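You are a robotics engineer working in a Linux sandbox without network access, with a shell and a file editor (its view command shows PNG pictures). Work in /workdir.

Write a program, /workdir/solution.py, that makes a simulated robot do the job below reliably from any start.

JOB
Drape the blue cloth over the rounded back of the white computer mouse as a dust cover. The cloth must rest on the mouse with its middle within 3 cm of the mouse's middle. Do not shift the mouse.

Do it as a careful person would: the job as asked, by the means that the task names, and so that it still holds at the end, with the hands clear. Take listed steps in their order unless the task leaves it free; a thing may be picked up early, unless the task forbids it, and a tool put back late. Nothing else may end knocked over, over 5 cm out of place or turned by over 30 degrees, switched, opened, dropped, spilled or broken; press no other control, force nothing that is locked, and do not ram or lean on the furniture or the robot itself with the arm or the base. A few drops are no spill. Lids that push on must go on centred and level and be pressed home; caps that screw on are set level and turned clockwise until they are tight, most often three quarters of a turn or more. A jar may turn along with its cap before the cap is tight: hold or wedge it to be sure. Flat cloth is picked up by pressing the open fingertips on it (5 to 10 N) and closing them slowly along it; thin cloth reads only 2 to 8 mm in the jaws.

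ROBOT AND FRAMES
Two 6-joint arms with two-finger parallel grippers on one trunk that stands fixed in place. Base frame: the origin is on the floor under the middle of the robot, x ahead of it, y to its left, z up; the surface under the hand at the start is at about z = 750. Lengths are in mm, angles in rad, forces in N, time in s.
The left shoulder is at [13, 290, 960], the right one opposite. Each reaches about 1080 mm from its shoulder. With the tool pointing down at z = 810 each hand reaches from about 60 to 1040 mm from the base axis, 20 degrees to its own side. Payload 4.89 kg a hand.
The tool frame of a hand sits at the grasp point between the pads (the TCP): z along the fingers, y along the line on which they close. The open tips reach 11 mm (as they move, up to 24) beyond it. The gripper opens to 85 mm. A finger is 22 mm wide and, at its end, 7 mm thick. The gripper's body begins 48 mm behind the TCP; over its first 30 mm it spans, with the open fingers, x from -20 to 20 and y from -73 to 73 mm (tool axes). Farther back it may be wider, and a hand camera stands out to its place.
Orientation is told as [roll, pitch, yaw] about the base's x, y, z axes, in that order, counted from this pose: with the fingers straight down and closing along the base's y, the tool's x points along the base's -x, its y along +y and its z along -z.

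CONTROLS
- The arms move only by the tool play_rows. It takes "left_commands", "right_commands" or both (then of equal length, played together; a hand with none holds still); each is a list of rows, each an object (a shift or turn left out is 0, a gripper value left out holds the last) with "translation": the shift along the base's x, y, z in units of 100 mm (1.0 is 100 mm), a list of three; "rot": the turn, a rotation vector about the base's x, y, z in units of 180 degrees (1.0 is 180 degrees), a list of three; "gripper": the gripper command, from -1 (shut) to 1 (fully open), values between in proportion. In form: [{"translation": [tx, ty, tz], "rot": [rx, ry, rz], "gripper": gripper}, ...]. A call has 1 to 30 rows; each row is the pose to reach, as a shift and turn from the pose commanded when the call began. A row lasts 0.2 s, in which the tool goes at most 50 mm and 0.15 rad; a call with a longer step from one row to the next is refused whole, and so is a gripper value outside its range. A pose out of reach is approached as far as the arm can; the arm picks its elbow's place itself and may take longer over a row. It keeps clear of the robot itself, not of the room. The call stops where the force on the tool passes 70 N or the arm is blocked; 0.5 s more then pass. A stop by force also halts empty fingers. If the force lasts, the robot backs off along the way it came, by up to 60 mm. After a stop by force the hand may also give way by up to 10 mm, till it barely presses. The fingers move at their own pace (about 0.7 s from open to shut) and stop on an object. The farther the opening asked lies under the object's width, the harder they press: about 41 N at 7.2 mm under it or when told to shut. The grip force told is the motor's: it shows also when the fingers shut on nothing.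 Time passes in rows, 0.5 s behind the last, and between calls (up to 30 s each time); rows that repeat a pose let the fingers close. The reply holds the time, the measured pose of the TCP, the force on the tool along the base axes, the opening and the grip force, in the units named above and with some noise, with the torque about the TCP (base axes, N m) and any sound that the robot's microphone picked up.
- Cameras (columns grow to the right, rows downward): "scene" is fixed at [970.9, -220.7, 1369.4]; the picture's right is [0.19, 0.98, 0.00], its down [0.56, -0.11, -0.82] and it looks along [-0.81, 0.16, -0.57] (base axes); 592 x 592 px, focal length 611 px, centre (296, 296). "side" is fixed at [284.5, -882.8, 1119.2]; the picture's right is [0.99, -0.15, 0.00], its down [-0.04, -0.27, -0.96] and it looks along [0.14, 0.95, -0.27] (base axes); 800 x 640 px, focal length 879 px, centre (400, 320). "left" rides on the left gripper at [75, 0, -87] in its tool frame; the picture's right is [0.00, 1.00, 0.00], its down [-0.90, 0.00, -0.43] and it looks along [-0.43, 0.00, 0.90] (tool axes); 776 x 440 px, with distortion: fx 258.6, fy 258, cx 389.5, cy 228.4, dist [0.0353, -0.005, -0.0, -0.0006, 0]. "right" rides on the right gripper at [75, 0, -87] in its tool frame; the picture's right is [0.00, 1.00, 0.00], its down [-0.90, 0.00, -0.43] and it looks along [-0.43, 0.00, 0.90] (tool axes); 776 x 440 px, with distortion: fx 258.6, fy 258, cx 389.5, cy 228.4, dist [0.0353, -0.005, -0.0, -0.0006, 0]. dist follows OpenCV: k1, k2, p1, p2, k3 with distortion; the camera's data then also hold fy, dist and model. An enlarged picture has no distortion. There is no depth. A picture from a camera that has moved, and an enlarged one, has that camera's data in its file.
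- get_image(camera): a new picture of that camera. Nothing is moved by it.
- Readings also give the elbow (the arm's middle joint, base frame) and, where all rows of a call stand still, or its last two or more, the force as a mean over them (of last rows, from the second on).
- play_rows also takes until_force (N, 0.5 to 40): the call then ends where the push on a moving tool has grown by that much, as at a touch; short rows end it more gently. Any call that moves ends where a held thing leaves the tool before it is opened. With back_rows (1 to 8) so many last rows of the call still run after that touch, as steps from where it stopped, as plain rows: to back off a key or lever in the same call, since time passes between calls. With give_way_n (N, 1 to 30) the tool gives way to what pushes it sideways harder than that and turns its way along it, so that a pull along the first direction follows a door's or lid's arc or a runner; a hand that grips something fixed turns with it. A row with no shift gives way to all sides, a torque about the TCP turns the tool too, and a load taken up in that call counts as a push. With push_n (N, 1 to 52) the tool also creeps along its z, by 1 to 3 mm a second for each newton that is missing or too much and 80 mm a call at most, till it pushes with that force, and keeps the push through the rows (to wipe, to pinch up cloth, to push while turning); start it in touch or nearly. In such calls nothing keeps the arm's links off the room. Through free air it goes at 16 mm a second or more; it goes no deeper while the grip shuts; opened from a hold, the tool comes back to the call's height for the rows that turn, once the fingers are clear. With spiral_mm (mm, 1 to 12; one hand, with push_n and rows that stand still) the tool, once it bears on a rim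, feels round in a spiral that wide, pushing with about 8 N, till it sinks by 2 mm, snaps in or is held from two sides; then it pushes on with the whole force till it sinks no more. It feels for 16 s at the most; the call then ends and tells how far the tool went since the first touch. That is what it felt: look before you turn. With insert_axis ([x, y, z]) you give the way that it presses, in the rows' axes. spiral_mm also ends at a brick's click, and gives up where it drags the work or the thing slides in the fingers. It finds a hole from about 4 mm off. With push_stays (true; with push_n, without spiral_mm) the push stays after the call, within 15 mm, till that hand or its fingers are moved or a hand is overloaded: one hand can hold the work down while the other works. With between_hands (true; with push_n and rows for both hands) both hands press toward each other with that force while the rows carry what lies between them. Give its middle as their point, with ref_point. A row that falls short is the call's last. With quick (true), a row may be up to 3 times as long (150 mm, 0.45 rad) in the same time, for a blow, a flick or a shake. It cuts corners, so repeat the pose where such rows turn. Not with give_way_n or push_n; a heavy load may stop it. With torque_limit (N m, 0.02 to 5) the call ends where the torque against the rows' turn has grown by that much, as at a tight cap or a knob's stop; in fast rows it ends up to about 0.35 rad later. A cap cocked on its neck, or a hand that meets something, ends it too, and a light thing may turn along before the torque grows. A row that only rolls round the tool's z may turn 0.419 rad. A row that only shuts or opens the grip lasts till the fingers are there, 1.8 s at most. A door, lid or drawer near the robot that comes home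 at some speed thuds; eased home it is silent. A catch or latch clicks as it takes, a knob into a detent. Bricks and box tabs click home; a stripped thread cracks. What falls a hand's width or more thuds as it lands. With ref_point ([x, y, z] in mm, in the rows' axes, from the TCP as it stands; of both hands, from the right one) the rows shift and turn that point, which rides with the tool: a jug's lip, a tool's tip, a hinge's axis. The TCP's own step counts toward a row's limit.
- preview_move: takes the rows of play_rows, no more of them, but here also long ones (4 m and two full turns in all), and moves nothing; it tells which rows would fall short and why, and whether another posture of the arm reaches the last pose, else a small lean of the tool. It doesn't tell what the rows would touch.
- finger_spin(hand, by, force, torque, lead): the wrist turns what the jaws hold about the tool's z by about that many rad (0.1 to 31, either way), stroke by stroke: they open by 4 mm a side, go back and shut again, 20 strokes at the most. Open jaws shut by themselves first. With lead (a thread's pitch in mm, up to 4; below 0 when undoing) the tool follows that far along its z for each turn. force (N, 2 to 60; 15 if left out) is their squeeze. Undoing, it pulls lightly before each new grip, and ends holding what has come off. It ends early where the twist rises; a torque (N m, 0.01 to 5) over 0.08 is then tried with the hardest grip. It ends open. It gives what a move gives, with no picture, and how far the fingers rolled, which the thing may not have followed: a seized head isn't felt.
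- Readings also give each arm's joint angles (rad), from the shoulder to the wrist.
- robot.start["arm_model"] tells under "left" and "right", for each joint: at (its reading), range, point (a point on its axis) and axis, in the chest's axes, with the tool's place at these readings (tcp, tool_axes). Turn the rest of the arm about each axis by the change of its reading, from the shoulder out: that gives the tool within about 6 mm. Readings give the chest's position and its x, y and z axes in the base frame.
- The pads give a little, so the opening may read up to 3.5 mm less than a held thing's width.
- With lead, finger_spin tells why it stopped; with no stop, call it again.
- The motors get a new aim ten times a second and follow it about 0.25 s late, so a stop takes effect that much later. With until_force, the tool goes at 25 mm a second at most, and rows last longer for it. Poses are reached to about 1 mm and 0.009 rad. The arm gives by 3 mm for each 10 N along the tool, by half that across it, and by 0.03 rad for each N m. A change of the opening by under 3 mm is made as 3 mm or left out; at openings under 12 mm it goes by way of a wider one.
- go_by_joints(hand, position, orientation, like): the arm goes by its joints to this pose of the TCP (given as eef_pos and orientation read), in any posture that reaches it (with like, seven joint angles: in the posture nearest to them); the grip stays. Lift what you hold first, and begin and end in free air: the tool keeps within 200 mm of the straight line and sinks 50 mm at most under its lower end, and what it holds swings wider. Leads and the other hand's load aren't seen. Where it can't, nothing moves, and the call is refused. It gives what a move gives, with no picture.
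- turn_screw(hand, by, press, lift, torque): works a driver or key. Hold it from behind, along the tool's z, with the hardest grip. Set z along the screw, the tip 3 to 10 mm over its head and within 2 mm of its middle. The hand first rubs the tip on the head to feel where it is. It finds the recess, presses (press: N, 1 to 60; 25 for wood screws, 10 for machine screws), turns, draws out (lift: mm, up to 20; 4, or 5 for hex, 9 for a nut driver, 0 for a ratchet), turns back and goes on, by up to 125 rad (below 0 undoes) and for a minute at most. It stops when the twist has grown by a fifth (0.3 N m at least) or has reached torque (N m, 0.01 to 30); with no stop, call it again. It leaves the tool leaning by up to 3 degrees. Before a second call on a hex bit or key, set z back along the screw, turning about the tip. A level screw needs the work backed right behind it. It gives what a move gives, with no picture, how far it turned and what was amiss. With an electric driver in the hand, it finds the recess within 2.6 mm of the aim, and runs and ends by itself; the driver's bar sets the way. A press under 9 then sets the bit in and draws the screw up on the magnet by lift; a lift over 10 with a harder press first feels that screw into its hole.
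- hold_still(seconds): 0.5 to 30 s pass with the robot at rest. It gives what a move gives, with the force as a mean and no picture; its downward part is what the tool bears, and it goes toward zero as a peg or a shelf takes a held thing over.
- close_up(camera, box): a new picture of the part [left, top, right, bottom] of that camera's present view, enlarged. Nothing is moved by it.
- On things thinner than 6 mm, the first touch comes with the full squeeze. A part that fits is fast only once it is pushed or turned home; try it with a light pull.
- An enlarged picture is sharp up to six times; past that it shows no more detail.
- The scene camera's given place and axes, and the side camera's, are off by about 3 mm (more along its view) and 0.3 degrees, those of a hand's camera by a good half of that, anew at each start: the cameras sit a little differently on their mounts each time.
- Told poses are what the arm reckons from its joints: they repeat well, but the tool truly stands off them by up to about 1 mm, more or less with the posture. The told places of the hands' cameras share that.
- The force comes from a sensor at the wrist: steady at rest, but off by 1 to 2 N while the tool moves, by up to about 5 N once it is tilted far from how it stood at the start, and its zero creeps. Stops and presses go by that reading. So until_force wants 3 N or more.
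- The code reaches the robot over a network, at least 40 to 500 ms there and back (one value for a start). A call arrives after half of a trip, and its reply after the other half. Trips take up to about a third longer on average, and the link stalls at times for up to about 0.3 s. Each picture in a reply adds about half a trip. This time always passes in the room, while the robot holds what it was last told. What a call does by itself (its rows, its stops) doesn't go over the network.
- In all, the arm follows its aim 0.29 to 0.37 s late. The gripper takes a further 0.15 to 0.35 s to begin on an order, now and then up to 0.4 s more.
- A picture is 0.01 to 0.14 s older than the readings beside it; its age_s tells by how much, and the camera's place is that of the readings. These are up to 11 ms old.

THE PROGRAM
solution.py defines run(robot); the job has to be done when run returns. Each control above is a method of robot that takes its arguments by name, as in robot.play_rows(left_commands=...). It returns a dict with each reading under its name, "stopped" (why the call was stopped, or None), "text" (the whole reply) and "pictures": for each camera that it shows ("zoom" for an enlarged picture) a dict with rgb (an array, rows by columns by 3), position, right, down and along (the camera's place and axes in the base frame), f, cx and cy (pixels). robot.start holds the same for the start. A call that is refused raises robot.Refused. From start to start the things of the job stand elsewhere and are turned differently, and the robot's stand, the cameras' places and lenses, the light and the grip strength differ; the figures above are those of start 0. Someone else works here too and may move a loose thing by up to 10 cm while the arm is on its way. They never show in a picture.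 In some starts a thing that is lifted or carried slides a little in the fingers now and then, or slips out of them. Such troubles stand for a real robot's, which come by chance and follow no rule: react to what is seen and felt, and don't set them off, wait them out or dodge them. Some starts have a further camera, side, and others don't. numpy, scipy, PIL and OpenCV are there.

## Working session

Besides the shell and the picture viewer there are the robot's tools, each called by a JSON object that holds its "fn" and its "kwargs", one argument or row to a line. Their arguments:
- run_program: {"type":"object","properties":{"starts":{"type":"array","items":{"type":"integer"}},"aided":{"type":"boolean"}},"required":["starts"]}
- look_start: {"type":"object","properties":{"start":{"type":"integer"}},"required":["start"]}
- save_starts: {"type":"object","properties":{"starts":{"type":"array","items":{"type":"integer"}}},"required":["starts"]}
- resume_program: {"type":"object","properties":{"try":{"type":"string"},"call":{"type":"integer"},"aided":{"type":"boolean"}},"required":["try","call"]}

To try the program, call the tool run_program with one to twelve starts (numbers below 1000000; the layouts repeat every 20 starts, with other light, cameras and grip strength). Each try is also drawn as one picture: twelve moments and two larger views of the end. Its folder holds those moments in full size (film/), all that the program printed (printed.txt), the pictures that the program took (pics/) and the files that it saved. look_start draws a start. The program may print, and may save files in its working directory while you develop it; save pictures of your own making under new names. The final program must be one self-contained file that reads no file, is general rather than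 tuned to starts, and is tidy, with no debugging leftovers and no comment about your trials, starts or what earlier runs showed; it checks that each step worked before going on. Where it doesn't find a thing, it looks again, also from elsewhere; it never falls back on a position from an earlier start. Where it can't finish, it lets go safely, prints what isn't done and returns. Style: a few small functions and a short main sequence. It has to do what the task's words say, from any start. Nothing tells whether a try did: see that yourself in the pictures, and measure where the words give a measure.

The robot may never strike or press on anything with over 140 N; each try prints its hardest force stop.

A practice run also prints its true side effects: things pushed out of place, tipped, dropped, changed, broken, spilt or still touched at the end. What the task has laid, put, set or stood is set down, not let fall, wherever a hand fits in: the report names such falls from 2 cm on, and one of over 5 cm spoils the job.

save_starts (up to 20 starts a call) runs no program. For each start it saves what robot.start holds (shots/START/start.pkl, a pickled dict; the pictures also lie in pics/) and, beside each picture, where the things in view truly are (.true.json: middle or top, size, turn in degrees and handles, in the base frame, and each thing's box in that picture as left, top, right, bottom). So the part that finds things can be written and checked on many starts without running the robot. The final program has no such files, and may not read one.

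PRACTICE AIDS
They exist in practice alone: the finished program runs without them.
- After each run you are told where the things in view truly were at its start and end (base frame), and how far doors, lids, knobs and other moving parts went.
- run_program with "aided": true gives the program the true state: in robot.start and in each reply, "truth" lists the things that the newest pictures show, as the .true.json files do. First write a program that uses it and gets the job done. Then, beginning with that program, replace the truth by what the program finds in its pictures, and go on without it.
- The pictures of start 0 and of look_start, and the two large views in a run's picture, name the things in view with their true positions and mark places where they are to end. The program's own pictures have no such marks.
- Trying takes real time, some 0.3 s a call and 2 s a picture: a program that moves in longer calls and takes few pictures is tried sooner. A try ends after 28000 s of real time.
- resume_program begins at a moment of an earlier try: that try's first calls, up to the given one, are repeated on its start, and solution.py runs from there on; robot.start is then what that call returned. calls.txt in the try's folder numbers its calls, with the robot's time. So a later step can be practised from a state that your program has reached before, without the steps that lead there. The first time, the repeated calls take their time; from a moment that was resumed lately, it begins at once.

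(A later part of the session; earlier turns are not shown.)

{"fn": "run_program", "kwargs": {
  "starts": [12,13,14,15,17],
  "aided": true
}}

```text
start 12: the program ran to its end; ended at 72 s after 35 calls; force stops 0; side effects: none; picture: runs/018_start12/film.png
truly, at the start (base frame, mm): microfibre cloth middle [404.0, -212.0, 753.0], its own corners [[316.0, -150.0, 757.0], [342.0, -295.0, 753.0], [487.0, -272.0, 756.0], [461.0, -127.0, 753.0]], 100% lying open; computer mouse middle [350.0, 40.0, 762.0], turned -90.0 degrees; caution sign middle [798.0, -394.0, 810.0], turned -136.0 degrees; power bank button middle [576.0, -584.0, 773.0], slid to -0.0 (shut 0.0, open 2.0); power bank middle [571.0, -556.0, 761.0], turned -20.0 degrees; back leaf middle [819.0, -415.0, 810.0], turned to 28.0 degrees (shut 0.0, open 28.0); down arrow key middle [602.0, 191.0, 759.0], slid to -0.0 (shut 0.0, open 2.0); right arrow key middle [614.0, 176.0, 759.0], slid to -0.0 (shut 0.0, open 2.0); fisheye lens middle [651.0, -42.0, 835.0], turned -90.0 degrees; up arrow key middle [610.0, 195.0, 759.0], slid to -0.0 (shut 0.0, open 2.0); left arrow key middle [598.0, 210.0, 759.0], slid to -0.0 (shut 0.0, open 2.0); right shift key middle [626.0, 195.0, 759.0], slid to -0.0 (shut 0.0, open 2.0); right control key middle [590.0, 227.0, 759.0], slid to -0.0 (shut 0.0, open 2.0); focus ring middle [651.0, -42.0, 824.0], turned to 60.0 degrees (shut 0.0, open 120.0); slash key middle [613.0, 223.0, 759.0], slid to -0.0 (shut 0.0, open 2.0); right alt key middle [580.0, 247.0, 759.0], slid to -0.0 (shut 0.0, open 2.0)
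truly, at the end (base frame, mm): microfibre cloth middle [348.0, 41.0, 762.0], its own corners [[283.0, 123.0, 755.0], [271.0, -21.0, 753.0], [408.0, -38.0, 755.0], [423.0, 107.0, 753.0]], 98% lying open; computer mouse middle [350.0, 40.0, 762.0], turned -90.0 degrees; right mouse button middle [338.0, 10.0, 763.0], turned to -0.0 degrees (shut 0.0, open 2.0); left mouse button middle [362.0, 10.0, 763.0], turned to -0.0 degrees (shut 0.0, open 2.0); left control key middle [504.0, 408.0, 759.0], slid to -0.0 (shut 0.0, open 2.0); function key middle [512.0, 391.0, 759.0], slid to -0.0 (shut 0.0, open 2.0); left shift key middle [526.0, 405.0, 759.0], slid to -0.0 (shut 0.0, open 2.0); caps lock key middle [541.0, 418.0, 759.0], slid to -0.0 (shut 0.0, open 2.0); carton lid middle [515.0, 600.0, 761.0], turned -96.0 degrees; menu key middle [520.0, 374.0, 759.0], slid to -0.0 (shut 0.0, open 2.0); tab key middle [557.0, 428.0, 759.0], slid to -0.0 (shut 0.0, open 2.0); letter z key middle [539.0, 377.0, 759.0], slid to -0.0 (shut 0.0, open 2.0); backtick key middle [572.0, 441.0, 759.0], slid to -0.0 (shut 0.0, open 2.0); letter a key middle [552.0, 394.0, 759.0], slid to -0.0 (shut 0.0, open 2.0); letter q key middle [568.0, 407.0, 759.0], slid to -0.0 (shut 0.0, open 2.0); left alt key middle [529.0, 354.0, 759.0], slid to -0.0 (shut 0.0, open 2.0)
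truly, parts that move: power bank button slides from 0 (shut) to 2 (open) mm: -0 at the start, -0 to -0 on the way, -0 at the end; back leaf turns from 0 (shut) to 28 (open) degrees: 28 at the start, 28 to 28 on the way, 28 at the end; down arrow key slides from 0 (shut) to 2 (open) mm: -0 at the start, -0 to -0 on the way, -0 at the end; right arrow key slides from 0 (shut) to 2 (open) mm: -0 at the start, -0 to -0 on the way, -0 at the end; up arrow key slides from 0 (shut) to 2 (open) mm: -0 at the start, -0 to -0 on the way, -0 at the end; left arrow key slides from 0 (shut) to 2 (open) mm: -0 at the start, -0 to -0 on the way, -0 at the end; right shift key slides from 0 (shut) to 2 (open) mm: -0 at the start, -0 to -0 on the way, -0 at the end; right control key slides from 0 (shut) to 2 (open) mm: -0 at the start, -0 to -0 on the way, -0 at the end
mouse [351.  39.] 6568.0 [114.  62.] 90 
cloth [ 404. -213.] 21552.0 [153. 150.] 101 open
  pinch [ 356. -223.] [-0.98 -0.2 ] 49 True
  INJECT midmove
cloth [348.  39.] 20088.0 [155. 142.] 86 open
Done: the cloth lies over the mouse.

start 13: the program ran to its end; ended at 80 s after 36 calls; force stops 0; side effects: none; picture: runs/018_start13/film.png
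truly, at the start (base frame, mm): microfibre cloth middle [404.0, -212.0, 753.0], its own corners [[316.0, -150.0, 757.0], [342.0, -295.0, 753.0], [487.0, -272.0, 756.0], [461.0, -127.0, 753.0]], 100% lying open; computer mouse middle [350.0, 40.0, 762.0], turned -90.0 degrees; fisheye lens middle [651.0, -42.0, 835.0], turned -90.0 degrees; focus ring middle [651.0, -42.0, 824.0], turned to 60.0 degrees (shut 0.0, open 120.0); camera antenna middle [638.0, -50.0, 817.0], turned to 1.3 degrees (shut 0.0, open 90.0); door camera middle [651.0, -42.0, 792.0], turned -152.0 degrees; right arrow key middle [614.0, 176.0, 759.0], slid to -0.0 (shut 0.0, open 2.0); caution sign middle [798.0, -394.0, 810.0], turned -136.0 degrees; down arrow key middle [602.0, 191.0, 759.0], slid to -0.0 (shut 0.0, open 2.0); up arrow key middle [610.0, 195.0, 759.0], slid to -0.0 (shut 0.0, open 2.0); rear cover middle [651.0, -42.0, 768.0], turned -152.0 degrees; right shift key middle [626.0, 195.0, 759.0], slid to -0.0 (shut 0.0, open 2.0); left arrow key middle [598.0, 210.0, 759.0], slid to -0.0 (shut 0.0, open 2.0); enter key middle [645.0, 198.0, 759.0], slid to -0.0 (shut 0.0, open 2.0); right control key middle [590.0, 227.0, 759.0], slid to -0.0 (shut 0.0, open 2.0); back leaf middle [819.0, -415.0, 810.0], turned to 28.0 degrees (shut 0.0, open 28.0)
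truly, at the end (base frame, mm): microfibre cloth middle [351.0, 42.0, 762.0], its own corners [[278.0, 115.0, 754.0], [281.0, -26.0, 753.0], [418.0, -32.0, 756.0], [419.0, 115.0, 753.0]], 98% lying open; computer mouse middle [350.0, 40.0, 762.0], turned -90.0 degrees; right mouse button middle [338.0, 10.0, 763.0], turned to -0.0 degrees (shut 0.0, open 2.0); left mouse button middle [362.0, 10.0, 763.0], turned to -0.0 degrees (shut 0.0, open 2.0); left control key middle [504.0, 408.0, 759.0], slid to -0.0 (shut 0.0, open 2.0); function key middle [512.0, 391.0, 759.0], slid to -0.0 (shut 0.0, open 2.0); left shift key middle [526.0, 405.0, 759.0], slid to -0.0 (shut 0.0, open 2.0); caps lock key middle [541.0, 418.0, 759.0], slid to -0.0 (shut 0.0, open 2.0); carton lid middle [515.0, 600.0, 761.0], turned -96.0 degrees; menu key middle [520.0, 374.0, 759.0], slid to -0.0 (shut 0.0, open 2.0); tab key middle [557.0, 428.0, 759.0], slid to -0.0 (shut 0.0, open 2.0); backtick key middle [572.0, 441.0, 759.0], slid to -0.0 (shut 0.0, open 2.0); letter z key middle [539.0, 377.0, 759.0], slid to -0.0 (shut 0.0, open 2.0); letter a key middle [552.0, 394.0, 759.0], slid to -0.0 (shut 0.0, open 2.0); letter q key middle [568.0, 407.0, 759.0], slid to -0.0 (shut 0.0, open 2.0); left alt key middle [529.0, 354.0, 759.0], slid to -0.0 (shut 0.0, open 2.0)
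truly, parts that move: focus ring turns from 0 (shut) to 120 (open) degrees: 60 at the start, 60 to 60 on the way, 60 at the end; camera antenna turns from 0 (shut) to 90 (open) degrees: 1.3 at the start, 1.3 to 1.3 on the way, 1.3 at the end; right arrow key slides from 0 (shut) to 2 (open) mm: -0 at the start, -0 to -0 on the way, -0 at the end; down arrow key slides from 0 (shut) to 2 (open) mm: -0 at the start, -0 to -0 on the way, -0 at the end; up arrow key slides from 0 (shut) to 2 (open) mm: -0 at the start, -0 to -0 on the way, -0 at the end; right shift key slides from 0 (shut) to 2 (open) mm: -0 at the start, -0 to -0 on the way, -0 at the end; left arrow key slides from 0 (shut) to 2 (open) mm: -0 at the start, -0 to -0 on the way, -0 at the end; enter key slides from 0 (shut) to 2 (open) mm: -0 at the start, -0 to -0 on the way, -0 at the end
mouse [352.  40.] 6392.0 [112.  60.] 90 
cloth [ 405. -212.] 21276.0 [150. 150.] 9 open
  INJECT clothmove
  pinch [ 356. -190.] [-0.99 -0.16] 49 True
Looking again: the cloth seems to have moved.
cloth [ 404. -212.] 21236.0 [150. 150.] 9 open
  pinch [ 356. -220.] [-0.99 -0.16] 49 True
cloth [352.  41.] 19608.0 [148. 141.] 92 open
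Done: the cloth lies over the mouse.

start 14: the program ran to its end; ended at 58 s after 28 calls; force stops 0; side effects: none; picture: runs/018_start14/film.png
truly, at the start (base frame, mm): microfibre cloth middle [404.0, -212.0, 753.0], its own corners [[316.0, -150.0, 757.0], [342.0, -295.0, 753.0], [487.0, -272.0, 756.0], [461.0, -127.0, 753.0]], 100% lying open; computer mouse middle [350.0, 40.0, 762.0], turned -90.0 degrees; fisheye lens middle [651.0, -42.0, 835.0], turned -90.0 degrees; focus ring middle [651.0, -42.0, 824.0], turned to 60.0 degrees (shut 0.0, open 120.0); camera antenna middle [638.0, -50.0, 817.0], turned to 1.3 degrees (shut 0.0, open 90.0); right arrow key middle [614.0, 176.0, 759.0], slid to -0.0 (shut 0.0, open 2.0); door camera middle [651.0, -42.0, 792.0], turned -152.0 degrees; down arrow key middle [602.0, 191.0, 759.0], slid to -0.0 (shut 0.0, open 2.0); up arrow key middle [610.0, 195.0, 759.0], slid to -0.0 (shut 0.0, open 2.0); left arrow key middle [598.0, 210.0, 759.0], slid to -0.0 (shut 0.0, open 2.0); right shift key middle [626.0, 195.0, 759.0], slid to -0.0 (shut 0.0, open 2.0); right control key middle [590.0, 227.0, 759.0], slid to -0.0 (shut 0.0, open 2.0); enter key middle [645.0, 198.0, 759.0], slid to -0.0 (shut 0.0, open 2.0); slash key middle [613.0, 223.0, 759.0], slid to -0.0 (shut 0.0, open 2.0); quote key middle [634.0, 222.0, 759.0], slid to -0.0 (shut 0.0, open 2.0); full-stop key middle [605.0, 240.0, 759.0], slid to -0.0 (shut 0.0, open 2.0)
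truly, at the end (base frame, mm): microfibre cloth middle [348.0, 43.0, 762.0], its own corners [[285.0, -35.0, 753.0], [425.0, -19.0, 753.0], [406.0, 125.0, 753.0], [267.0, 96.0, 753.0]], 96% lying open; computer mouse middle [350.0, 40.0, 762.0], turned -90.0 degrees; right mouse button middle [338.0, 10.0, 763.0], turned to -0.0 degrees (shut 0.0, open 2.0); left mouse button middle [362.0, 10.0, 763.0], turned to -0.0 degrees (shut 0.0, open 2.0); left control key middle [504.0, 408.0, 759.0], slid to -0.0 (shut 0.0, open 2.0); function key middle [512.0, 391.0, 759.0], slid to -0.0 (shut 0.0, open 2.0); left shift key middle [526.0, 405.0, 759.0], slid to -0.0 (shut 0.0, open 2.0); caps lock key middle [541.0, 418.0, 759.0], slid to -0.0 (shut 0.0, open 2.0); carton lid middle [515.0, 600.0, 761.0], turned -96.0 degrees; menu key middle [520.0, 374.0, 759.0], slid to -0.0 (shut 0.0, open 2.0); tab key middle [557.0, 428.0, 759.0], slid to -0.0 (shut 0.0, open 2.0); letter z key middle [539.0, 377.0, 759.0], slid to -0.0 (shut 0.0, open 2.0); backtick key middle [572.0, 441.0, 759.0], slid to -0.0 (shut 0.0, open 2.0); letter a key middle [552.0, 394.0, 759.0], slid to -0.0 (shut 0.0, open 2.0); letter q key middle [568.0, 407.0, 759.0], slid to -0.0 (shut 0.0, open 2.0); left alt key middle [529.0, 354.0, 759.0], slid to -0.0 (shut 0.0, open 2.0)
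truly, parts that move: focus ring turns from 0 (shut) to 120 (open) degrees: 60 at the start, 60 to 60 on the way, 60 at the end; camera antenna turns from 0 (shut) to 90 (open) degrees: 1.3 at the start, 1.3 to 1.3 on the way, 1.3 at the end; right arrow key slides from 0 (shut) to 2 (open) mm: -0 at the start, -0 to -0 on the way, -0 at the end; down arrow key slides from 0 (shut) to 2 (open) mm: -0 at the start, -0 to -0 on the way, -0 at the end; up arrow key slides from 0 (shut) to 2 (open) mm: -0 at the start, -0 to -0 on the way, -0 at the end; left arrow key slides from 0 (shut) to 2 (open) mm: -0 at the start, -0 to -0 on the way, -0 at the end; right shift key slides from 0 (shut) to 2 (open) mm: -0 at the start, -0 to -0 on the way, -0 at the end; right control key slides from 0 (shut) to 2 (open) mm: -0 at the start, -0 to -0 on the way, -0 at the end
mouse [348.  42.] 6400.0 [112.  60.] 90 
cloth [ 403. -211.] 21936.0 [153. 152.] 9 open
  INJECT hemy
  pinch [ 395. -162.] [-0.16  0.99] 50 True
cloth [347.  45.] 20200.0 [157. 144.] 96 open
Done: the cloth lies over the mouse.

start 15: the program ran to its end; ended at 61 s after 28 calls; force stops 0; side effects: none; picture: runs/018_start15/film.png
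truly, at the start (base frame, mm): microfibre cloth middle [404.0, -262.0, 753.0], its own corners [[316.0, -200.0, 757.0], [342.0, -345.0, 753.0], [487.0, -322.0, 756.0], [461.0, -177.0, 753.0]], 100% lying open; computer mouse middle [350.0, -10.0, 762.0], turned -90.0 degrees; power bank middle [571.0, -606.0, 761.0], turned -20.0 degrees; power bank button middle [576.0, -634.0, 773.0], slid to -0.0 (shut 0.0, open 2.0); fisheye lens middle [651.0, -92.0, 835.0], turned -90.0 degrees; caution sign middle [798.0, -444.0, 810.0], turned -136.0 degrees; focus ring middle [651.0, -92.0, 824.0], turned to 60.0 degrees (shut 0.0, open 120.0); camera antenna middle [638.0, -100.0, 817.0], turned to 1.3 degrees (shut 0.0, open 90.0); back leaf middle [819.0, -465.0, 810.0], turned to 28.0 degrees (shut 0.0, open 28.0); door camera middle [651.0, -92.0, 792.0], turned -152.0 degrees; right arrow key middle [614.0, 126.0, 759.0], slid to -0.0 (shut 0.0, open 2.0); down arrow key middle [602.0, 141.0, 759.0], slid to -0.0 (shut 0.0, open 2.0); up arrow key middle [610.0, 145.0, 759.0], slid to -0.0 (shut 0.0, open 2.0); right shift key middle [626.0, 145.0, 759.0], slid to -0.0 (shut 0.0, open 2.0); left arrow key middle [598.0, 160.0, 759.0], slid to -0.0 (shut 0.0, open 2.0); usb charger middle [680.0, -227.0, 782.0], turned -163.0 degrees
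truly, at the end (base frame, mm): microfibre cloth middle [351.0, -11.0, 763.0], its own corners [[288.0, -92.0, 756.0], [425.0, -72.0, 753.0], [418.0, 33.0, 753.0], [277.0, 54.0, 753.0]], 89% lying open; computer mouse middle [350.0, -10.0, 762.0], turned -90.0 degrees; left mouse button middle [362.0, -40.0, 763.0], turned to -0.0 degrees (shut 0.0, open 2.0); scroll wheel middle [350.0, -46.0, 764.0], turned to 0.0 degrees (shut 0.0, open 360.0); right mouse button middle [338.0, -40.0, 763.0], turned to -0.0 degrees (shut 0.0, open 2.0); carton lid middle [515.0, 550.0, 761.0], turned -96.0 degrees; left control key middle [504.0, 358.0, 759.0], slid to -0.0 (shut 0.0, open 2.0); left shift key middle [526.0, 355.0, 759.0], slid to -0.0 (shut 0.0, open 2.0); caps lock key middle [541.0, 368.0, 759.0], slid to -0.0 (shut 0.0, open 2.0); function key middle [512.0, 341.0, 759.0], slid to -0.0 (shut 0.0, open 2.0); tab key middle [557.0, 378.0, 759.0], slid to -0.0 (shut 0.0, open 2.0); backtick key middle [572.0, 391.0, 759.0], slid to -0.0 (shut 0.0, open 2.0); fisheye lens middle [651.0, -92.0, 835.0], turned -90.0 degrees; camera antenna middle [638.0, -100.0, 817.0], turned to 1.3 degrees (shut 0.0, open 90.0); menu key middle [520.0, 324.0, 759.0], slid to -0.0 (shut 0.0, open 2.0); letter a key middle [552.0, 344.0, 759.0], slid to -0.0 (shut 0.0, open 2.0)
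truly, parts that move: power bank button slides from 0 (shut) to 2 (open) mm: -0 at the start, -0 to -0 on the way, -0 at the end; focus ring turns from 0 (shut) to 120 (open) degrees: 60 at the start, 60 to 60 on the way, 60 at the end; camera antenna turns from 0 (shut) to 90 (open) degrees: 1.3 at the start, 1.3 to 1.3 on the way, 1.3 at the end; back leaf turns from 0 (shut) to 28 (open) degrees: 28 at the start, 28 to 28 on the way, 28 at the end; right arrow key slides from 0 (shut) to 2 (open) mm: -0 at the start, -0 to -0 on the way, -0 at the end; down arrow key slides from 0 (shut) to 2 (open) mm: -0 at the start, -0 to -0 on the way, -0 at the end; up arrow key slides from 0 (shut) to 2 (open) mm: -0 at the start, -0 to -0 on the way, -0 at the end; right shift key slides from 0 (shut) to 2 (open) mm: -0 at the start, -0 to -0 on the way, -0 at the end
mouse [349.  -9.] 6268.0 [114.  60.] 90 
cloth [ 403. -261.] 21252.0 [150. 150.] 9 open
  INJECT hemy2
  pinch [ 411. -310.] [ 0.16 -0.99] 50 True
cloth [346. -13.] 18332.0 [148. 146.] 180 open
Done: the cloth lies over the mouse.

start 17: the program ran to its end; ended at 30 s after 17 calls; force stops 0; side effects: none; picture: runs/018_start17/film.png
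truly, at the start (base frame, mm): microfibre cloth middle [404.0, -112.0, 753.0], its own corners [[316.0, -50.0, 757.0], [342.0, -195.0, 753.0], [487.0, -172.0, 756.0], [461.0, -27.0, 753.0]], 100% lying open; computer mouse middle [350.0, 140.0, 762.0], turned -90.0 degrees; plastic grass middle [785.0, 355.0, 830.0], turned -73.0 degrees; function twelve key middle [692.0, 334.0, 759.0], slid to -0.0 (shut 0.0, open 2.0); function eleven key middle [684.0, 351.0, 759.0], slid to -0.0 (shut 0.0, open 2.0); delete key middle [700.0, 316.0, 759.0], slid to -0.0 (shut 0.0, open 2.0); wooden planter middle [784.0, 356.0, 782.0], turned -73.0 degrees; equals key middle [670.0, 334.0, 759.0], slid to -0.0 (shut 0.0, open 2.0); backspace key middle [681.0, 313.0, 759.0], slid to -0.0 (shut 0.0, open 2.0); function ten key middle [675.0, 368.0, 759.0], slid to -0.0 (shut 0.0, open 2.0); minus key middle [662.0, 351.0, 759.0], slid to -0.0 (shut 0.0, open 2.0); close-bracket key middle [657.0, 317.0, 759.0], slid to -0.0 (shut 0.0, open 2.0); open-bracket key middle [649.0, 335.0, 759.0], slid to -0.0 (shut 0.0, open 2.0); backslash key middle [666.0, 300.0, 759.0], slid to -0.0 (shut 0.0, open 2.0); zero key middle [654.0, 369.0, 759.0], slid to -0.0 (shut 0.0, open 2.0); function nine key middle [667.0, 385.0, 759.0], slid to -0.0 (shut 0.0, open 2.0)
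truly, at the end (base frame, mm): microfibre cloth middle [404.0, -112.0, 753.0], its own corners [[316.0, -50.0, 757.0], [342.0, -195.0, 753.0], [487.0, -172.0, 756.0], [461.0, -27.0, 753.0]], 100% lying open; computer mouse middle [350.0, 140.0, 762.0], turned -90.0 degrees; power bank button middle [576.0, -484.0, 773.0], slid to -0.0 (shut 0.0, open 2.0); power bank middle [571.0, -456.0, 761.0], turned -20.0 degrees; left control key middle [504.0, 508.0, 759.0], slid to -0.0 (shut 0.0, open 2.0); function key middle [512.0, 491.0, 759.0], slid to -0.0 (shut 0.0, open 2.0); menu key middle [520.0, 474.0, 759.0], slid to -0.0 (shut 0.0, open 2.0); left shift key middle [526.0, 505.0, 759.0], slid to -0.0 (shut 0.0, open 2.0); left alt key middle [529.0, 454.0, 759.0], slid to -0.0 (shut 0.0, open 2.0); letter z key middle [539.0, 477.0, 759.0], slid to -0.0 (shut 0.0, open 2.0); caps lock key middle [541.0, 518.0, 759.0], slid to -0.0 (shut 0.0, open 2.0); letter x key middle [548.0, 460.0, 759.0], slid to -0.0 (shut 0.0, open 2.0); letter a key middle [552.0, 494.0, 759.0], slid to -0.0 (shut 0.0, open 2.0); letter s key middle [561.0, 477.0, 759.0], slid to -0.0 (shut 0.0, open 2.0); letter c key middle [556.0, 443.0, 759.0], slid to -0.0 (shut 0.0, open 2.0); caution sign middle [798.0, -294.0, 810.0], turned -136.0 degrees
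truly, parts that move: function twelve key slides from 0 (shut) to 2 (open) mm: -0 at the start, -0 to -0 on the way, -0 at the end; function eleven key slides from 0 (shut) to 2 (open) mm: -0 at the start, -0 to -0 on the way, -0 at the end; delete key slides from 0 (shut) to 2 (open) mm: -0 at the start, -0 to -0 on the way, -0 at the end; equals key slides from 0 (shut) to 2 (open) mm: -0 at the start, -0 to -0 on the way, -0 at the end; backspace key slides from 0 (shut) to 2 (open) mm: -0 at the start, -0 to -0 on the way, -0 at the end; function ten key slides from 0 (shut) to 2 (open) mm: -0 at the start, -0 to -0 on the way, -0 at the end; minus key slides from 0 (shut) to 2 (open) mm: -0 at the start, -0 to -0 on the way, -0 at the end; close-bracket key slides from 0 (shut) to 2 (open) mm: -0 at the start, -0 to -0 on the way, -0 at the end
Not done, the cloth is not draped over the mouse: the mouse is nowhere to be seen.
```

```bash
cd /workdir; cp dev/main.py solution.py; python -c "import solution"; wc -l solution.py; cat solution.py
```

```text
390 solution.py
"""Drape the blue cloth over the white computer mouse.

The cloth is pinched into a fold along one hem, so that it hangs as a sheet.
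It is then drawn across the mouse while the hand sinks, which spreads it out.
Lengths are in mm and angles in rad; heights are those of the TCP over the desk.
"""
from collections import namedtuple
from contextlib import suppress
from itertools import product

import cv2
import numpy as np
from scipy.spatial.transform import Rotation

DESK = 750.0
SURVEY, CARRY, HOVER = 280.0, 200.0, 70.0
ON_DESK, ON_MOUSE = 45.0, 62.0      # heights at which the cloth is released
FLAT_PINCH = (40.0, 25.0)           # opening of the jaws, and their middle from the hem
FINE_PINCH = (26.0, 22.0)           # the same for taking only the top layer of a folded cloth
RUN_UP = 180.0                      # how far short of its goal the hanging cloth starts
DESCENT = [(-RUN_UP, CARRY), (-170.0, 165.0), (-115.0, 125.0), (-65.0, 100.0)]
TOLERANCE = 24.0                    # between the two middles: 30 less the error of sight
ATTEMPTS = 10

MOUSE_SIZE = np.array([113.0, 60.0])
BLUE = 0.45                         # the tint, log(blue / red), from which a colour counts as blue
CELL = 2.0
GRID = np.array([100.0, -900.0]) + CELL * np.stack(np.mgrid[:450, :900], axis=-1)

View = namedtuple("View", "tint light seen")
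Blob = namedtuple("Blob", "mask outline middle area size angle tint whole")
Pinch = namedtuple("Pinch", "place outward yaw width reach central")


class Trouble(Exception):
    """A step did not work out."""


def heading(angle):
    return np.array([np.cos(angle), np.sin(angle)])


def distance(a, b):
    return np.linalg.norm(np.subtract(a, b), axis=-1)


def room(place, points):
    return distance(points, place).min(initial=np.inf)


# ---------------------------------------------------------------- seeing

def top_view(picture, opening):
    """Map a hand camera's picture onto GRID, a level plane just over the desk."""
    rays = np.dstack([GRID, np.full(GRID.shape[:2], DESK + 8)]) - picture["position"]
    depth = np.maximum(rays @ picture["along"], 1.0)
    x, y = rays @ picture["right"] / depth, rays @ picture["down"] / depth
    k1, k2, p1, p2, k3 = picture.get("dist", np.zeros(5))
    r2 = np.minimum(x * x + y * y, 4.0)
    gain = 1 + r2 * (k1 + r2 * (k2 + r2 * k3))
    u = picture["cx"] + picture["f"] * (x * gain + 2 * p1 * x * y + p2 * (r2 + 2 * x * x))
    v = picture["cy"] + picture.get("fy", picture["f"]) * (y * gain + 2 * p2 * x * y + p1 * (r2 + 2 * y * y))
    rgb = cv2.GaussianBlur(picture["rgb"].astype(np.float32), (0, 0), 0.8) + 8
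    rgb = cv2.remap(rgb, u.astype(np.float32), v.astype(np.float32), cv2.INTER_LINEAR,
                    borderMode=cv2.BORDER_REPLICATE)
    fingers = (y > 0.3) | ((y > 0.07) & (np.abs(x) < 0.17 + opening / 220))
    seen = (np.abs(x) < 1.2) & (v > 0) & ~fingers
    return View(np.log(rgb[..., 2] / rgb[..., 0]), np.log(rgb.max(axis=2)), seen)


def grow(mask, by):
    """Widen a mask by so many mm, or narrow it if that is below 0."""
    size = 2 * int(round(abs(by) / CELL)) + 1
    disc = cv2.getStructuringElement(cv2.MORPH_ELLIPSE, (size, size))
    return (cv2.dilate if by > 0 else cv2.erode)(mask.astype(np.uint8), disc) > 0


def blobs(view, mask, least, most):
    """The patches of a mask with an area in this range; angle is that of the longer side."""
    mask = grow(grow(mask & view.seen, -6), 6).astype(np.uint8)
    for contour in cv2.findContours(mask, cv2.RETR_EXTERNAL, cv2.CHAIN_APPROX_NONE)[0]:
        if not least < cv2.contourArea(contour) * CELL ** 2 < most:
            continue
        filled = cv2.drawContours(np.zeros_like(mask), [contour], 0, 1, cv2.FILLED) > 0
        outline = GRID[contour[:, 0, 1], contour[:, 0, 0]]
        _, size, degrees = cv2.minAreaRect(outline.astype(np.float32))
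        angle = np.radians(degrees) + (np.pi / 2 if size[0] < size[1] else 0.0)
        yield Blob(filled, outline, GRID[filled].mean(axis=0), filled.sum() * CELL ** 2,
                   np.sort(size)[::-1], angle, np.median(view.tint[filled]), view.seen[grow(filled, 4)].all())


def desk_level(view, layer, blob):
    """The value of a layer of the view on the desk round a blob."""
    ring = grow(blob.mask, 20) & ~grow(blob.mask, 8) & view.seen & (view.tint < BLUE)
    return np.median(layer[ring if ring.any() else blob.mask])


def contrast(view, layer, blob):
    return np.median(layer[blob.mask]) - desk_level(view, layer, blob)


def find_cloth(view):
    """The largest patch of bright blue."""
    found = [b for b in blobs(view, view.tint > BLUE, 5000, 45000) if contrast(view, view.light, b) > -0.6]
    return max(found, key=lambda b: b.area, default=None)


def find_mouse(view):
    """A light patch of a mouse's size, with round corners, that is less warm in colour than the desk."""
    found = []
    for level in np.arange(-0.55, 0.3, 0.05):
        for b in blobs(view, (view.tint > level) & (view.tint < BLUE), 4500, 8500):
            rounded = 0.8 < b.area / np.prod(b.size + CELL) < 0.94
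            if (b.whole and rounded and np.abs(b.size - MOUSE_SIZE).max() < 11
                    and contrast(view, view.tint, b) > 0.1 and contrast(view, view.light, b) > -0.4):
                found.append(b)
    return min(found, key=lambda b: distance(b.size, MOUSE_SIZE), default=None)


def find_clutter(view, cloth):
    """Points on the outlines of other things, and on creases of the cloth."""
    slope = np.hypot(*np.gradient(view.light)) + np.hypot(*np.gradient(view.tint))
    hem = grow(cloth.mask, 12) & ~grow(cloth.mask, -10)
    return GRID[(slope > 0.12) & view.seen & ~hem]


def differs(patch, seen, thing):
    """Whether a patch of colour, as far as it is seen, differs from the thing's earlier outline."""
    wrong = (patch & grow(thing.mask, 24) & ~grow(thing.mask, 8)) | (~patch & grow(thing.mask, -8))
    return (wrong & seen).sum() * CELL ** 2 > 600


def cloth_moved(view, cloth):
    return differs(view.tint > BLUE, view.seen, cloth)


def mouse_moved(view, mouse):
    """The hanging cloth is left out with a margin, as its edges may shine grey."""
    pale = view.tint > (mouse.tint + desk_level(view, view.tint, mouse)) / 2
    return differs(pale, view.seen & ~grow(view.tint > BLUE, 14), mouse)


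def lies_open(cloth):
    """Whether the cloth shows as a full square."""
    return cloth.size[1] > 0.88 * cloth.size[0] and cloth.area > max(0.8 * np.prod(cloth.size), 17000)


def covers(cloth, mouse):
    return distance(cloth.middle, mouse.middle) < TOLERANCE and cloth.mask[mouse.mask].mean() > 0.9


# ---------------------------------------------------------------- moving

class Hand:
    """One arm, with its fingers kept pointing down."""

    def __init__(self, robot, name):
        self.robot, self.name, self.reading = robot, name, robot.start
        self.side = 1 if name == "left" else -1

    def read(self, what):
        return np.array(self.reading[f"{self.name}_{what}"], dtype=float)

    @property
    def place(self):
        return self.read("eef_pos")[:2]

    @property
    def height(self):
        return self.read("eef_pos")[2] - DESK

    def holds(self):
        return 2.0 < self.read("opening") < 20.0

    def easy_yaw(self, direction):
        """The yaw within the wrist's easy range at which the jaws close along this direction."""
        lowest = -np.pi / 2 - 0.35 * self.side
        return lowest + (np.arctan2(direction[1], direction[0]) + np.pi / 2 - lowest) % np.pi

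    def play(self, rows, **options):
        try:
            self.reading = self.robot.play_rows(**{f"{self.name}_commands": rows}, **options)
        except self.robot.Refused as refusal:
            raise Trouble(f"a move was refused ({refusal})") from refusal
        return self.reading["stopped"]

    def follow(self, points, yaw=None, step=35.0, **options):
        """Go through points (x, y, height) by so many mm a row; returns why it stopped early, if it did."""
        path = np.vstack([[*self.place, self.height], points])
        way = np.r_[0.0, np.cumsum(distance(path[1:], path[:-1]))]
        angles = self.read("orientation")
        upright = Rotation.from_euler("z", angles[2]) * Rotation.from_euler("xyz", angles).inv()
        turn = upright.as_rotvec() + [0.0, 0.0, 0.0 if yaw is None else yaw - angles[2]]
        count = int(np.ceil(max(way[-1] / step, np.linalg.norm(turn) / 0.12, 1)))
        places = np.array([np.interp(np.linspace(0, way[-1], count + 1), way, axis) for axis in path.T]).T
        for first in range(0, count, 30):
            rows = [{"translation": list((places[i] - places[first]) / 100),
                     "rot": list(turn * (i - first) / count / np.pi)}
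                    for i in range(first + 1, min(first + 30, count) + 1)]
            if self.play(rows, **options):
                return self.reading["stopped"]
        return None

    def go(self, place, height, yaw=None, step=35.0):
        stopped = self.follow([[*place, height]], yaw, step)
        if stopped or distance([*self.place, self.height], [*place, height]) > 10:
            raise Trouble(stopped or "the hand did not get where it was sent")

    def grip(self, opening, rows=1, **options):
        """Set the jaws to this opening, evenly over so many rows."""
        widths = np.linspace(self.read("opening"), opening, rows + 1)[1:]
        commands = np.clip(np.r_[widths, opening, opening] / 42.5 - 1, -1, 1)
        self.play([{"gripper": float(c)} for c in commands], **options)

    def look(self):
        return top_view(self.robot.get_image(camera=self.name)["pictures"][self.name], self.read("opening"))

    def park(self):
        self.go(self.place, SURVEY)
        self.go([420.0, 480.0 * self.side], SURVEY, 0.0)


# ---------------------------------------------------------------- finding and planning

def search(hand, find, name, near):
    """Look over the desk, beginning at near, till the thing is seen whole from right above it."""
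    stations = [np.array([x, -hand.side * y]) for x in (330.0, 580.0) for y in (-380.0, -80.0, 220.0)]
    for station in [near] + sorted(stations, key=lambda s: distance(s, near)):
        for _ in range(3):
            hand.go(station + [25.0, 0.0], SURVEY, 0.0)
            view = hand.look()
            found = find(view)
            if found is None:
                break
            if found.whole and distance(found.middle, station) < 130:
                return found, view
            station = found.middle
    raise Trouble(f"the {name} is nowhere to be seen")


def survey(hand, mouse):
    """The cloth, the mouse and the clutter as they lie now; a mouse under the cloth keeps its last place."""
    cloth, view = search(hand, find_cloth, "cloth", hand.place)
    bare = find_mouse(view)
    if bare is None and not (grow(cloth.mask, 20) & mouse.mask).any():
        bare, _ = search(hand, find_mouse, "mouse", mouse.middle)
    return cloth, bare or mouse, find_clutter(view, cloth)


def plan_pinch(hand, cloth, mouse, clutter, last):
    """Choose a smooth place on a hem, clear of the mouse, and at the hem's middle if it can be.

    An open cloth is best taken by a hem that lies like the mouse's long side, and a folded one
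    by a long side that faces away from the last one tried.
    """
    width, inset = FLAT_PINCH if lies_open(cloth) else FINE_PINCH
    offsets, keep_off = cloth.outline - cloth.middle, GRID[mouse.mask]
    options = []
    for quarter, aside in product(range(4), (0, -45, 45)):
        outward, along = (heading(cloth.angle + q * np.pi / 2) for q in (quarter, quarter + 1))
        edge = offsets[np.abs(offsets @ along - aside) < 12] @ outward
        if edge.size == 0:
            continue
        reach = edge.max() - inset
        place = cloth.middle + reach * outward + aside * along
        tips = [place + a * (width / 2 + 7) * outward + b * along for a in (-1, 0, 1) for b in (-11, 11)]
        if min(room(tip, keep_off) for tip in tips) < 10:
            continue
        score = min(room(place, clutter), 80) - 2 * abs(aside)
        if lies_open(cloth):
            score += 20 * abs(outward @ heading(mouse.angle + np.pi / 2)) - 10 * outward[0]
        else:
            score += 20 * (quarter % 2) - (20 * outward @ last.outward if last else 0)
        options.append((score, Pinch(place, outward, hand.easy_yaw(outward), width, reach, aside == 0)))
    if not options:
        raise Trouble("no hem of the cloth lies free")
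    return max(options, key=lambda option: option[0])[1]


# ---------------------------------------------------------------- handling the cloth

def carry(hand, points, yaw=None, step=25.0):
    """Move the cloth through these points, and check that it is still held."""
    stopped = hand.follow(points, yaw, step)
    if stopped or not hand.holds():
        raise Trouble(stopped or "the cloth is not in the jaws")


def draw(hand, goal, forward, course):
    """Trail the cloth slowly along a course of (way from goal along forward, height)."""
    carry(hand, [[*(goal + way * forward), height] for way, height in course], step=10)


def pick_up(hand, cloth, pinch, wary):
    """Pinch a fold and lift the cloth till it hangs free; if wary, first see that it is still in place."""
    hand.grip(pinch.width)
    hand.go(pinch.place, CARRY, pinch.yaw)
    hand.go(pinch.place, HOVER)
    if wary and cloth_moved(hand.look(), cloth):
        raise Trouble("the cloth seems to have moved")
    touched = hand.follow([[*pinch.place, 10.0]], step=3, until_force=5)
    if not touched or hand.height > ON_DESK or (wary and cloth_moved(hand.look(), cloth)):
        raise Trouble("the fingers did not come down on the hem")
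    hand.grip(0.0, rows=8, push_n=7)
    back = pinch.place - 45 * pinch.outward
    carry(hand, [[*(pinch.place + back) / 2, 80.0], [*back, CARRY]], step=15)


def sight_mouse(hand, place, yaw):
    """Find the mouse past the hanging cloth, from this place or else from higher up beside it."""
    for aside, height in ((0, CARRY), (130, SURVEY)):
        carry(hand, [[*(place + aside * heading(yaw)), height]], yaw)
        mouse = find_mouse(hand.look())
        if mouse:
            return mouse
    raise Trouble("the mouse is not where it was")


def line_up(hand, mouse, pinch):
    """Trail the cloth up to the mouse's side; returns the mouse as it is now, and the way across it."""
    lead = np.sign(pinch.outward @ heading(pinch.yaw + np.pi / 2))
    doubted = None
    for _ in range(6):
        yaw = hand.easy_yaw(heading(mouse.angle + np.pi / 2))
        forward = lead * heading(yaw + np.pi / 2)
        before, mouse = mouse, sight_mouse(hand, mouse.middle - RUN_UP * forward, yaw)
        if distance(mouse.middle, before.middle) < 15:
            draw(hand, mouse.middle, forward, DESCENT)
            confirmed = doubted and distance(mouse.middle, doubted.middle) < 8
            if confirmed or not mouse_moved(hand.look(), mouse):
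                return mouse, forward
            doubted = mouse
            carry(hand, [[*hand.place, CARRY]])
    raise Trouble("the mouse does not stay put")


def lay(hand, goal, forward, pinch, height):
    """Draw the cloth on till its middle lies on goal, and release it at this height."""
    draw(hand, goal, forward, [(-20.0, 80.0), (pinch.reach - 17, height)])
    hand.grip(FLAT_PINCH[0], rows=5)
    hand.go(hand.place, CARRY, step=20)


def let_go(hand, spot, pinch):
    """Spread the cloth on a free spot of the desk if it is still held, and raise the open hand."""
    with suppress(Trouble):
        if hand.holds():
            carry(hand, [[*hand.place, CARRY], [*(spot - RUN_UP * pinch.outward), CARRY]], pinch.yaw)
            draw(hand, spot, pinch.outward, DESCENT)
            lay(hand, spot, pinch.outward, pinch, ON_DESK)
    if hand.holds():
        hand.follow([[*hand.place, ON_MOUSE]], step=10, until_force=5)
    hand.grip(FLAT_PINCH[0])
    hand.go(hand.place, SURVEY)


# ---------------------------------------------------------------- the job

def drape(hand):
    """Lay the cloth on the mouse and check it there. A folded cloth is first spread on the desk."""
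    mouse, _ = search(hand, find_mouse, "mouse", np.array([380.0, 0.0]))
    cloth, mouse, clutter = survey(hand, mouse)
    spot, pinch, fresh = cloth.middle, None, True
    for attempts_left in range(ATTEMPTS, 0, -1):
        pinch = plan_pinch(hand, cloth, mouse, clutter, pinch)
        try:
            pick_up(hand, cloth, pinch, wary=fresh and lies_open(cloth))
            if (pinch.central and lies_open(cloth)) or attempts_left <= 3:
                mouse, forward = line_up(hand, mouse, pinch)
                lay(hand, mouse.middle, forward, pinch, ON_MOUSE)
        except Trouble as trouble:
            print(f"Looking again: {trouble}.")
        let_go(hand, spot, pinch)
        before = cloth
        cloth, mouse, clutter = survey(hand, mouse)
        if covers(cloth, mouse):
            return
        fresh = distance(cloth.middle, before.middle) > 5
    raise Trouble("the cloth would not come to lie in the right place")


def run(robot):
    hand = Hand(robot, "right")
    try:
        Hand(robot, "left").park()
        hand.go(hand.place, SURVEY)
        drape(hand)
        print("Done: the cloth lies over the mouse.")
    except Trouble as trouble:
        print(f"Not done, the cloth is not draped over the mouse: {trouble}.")
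```

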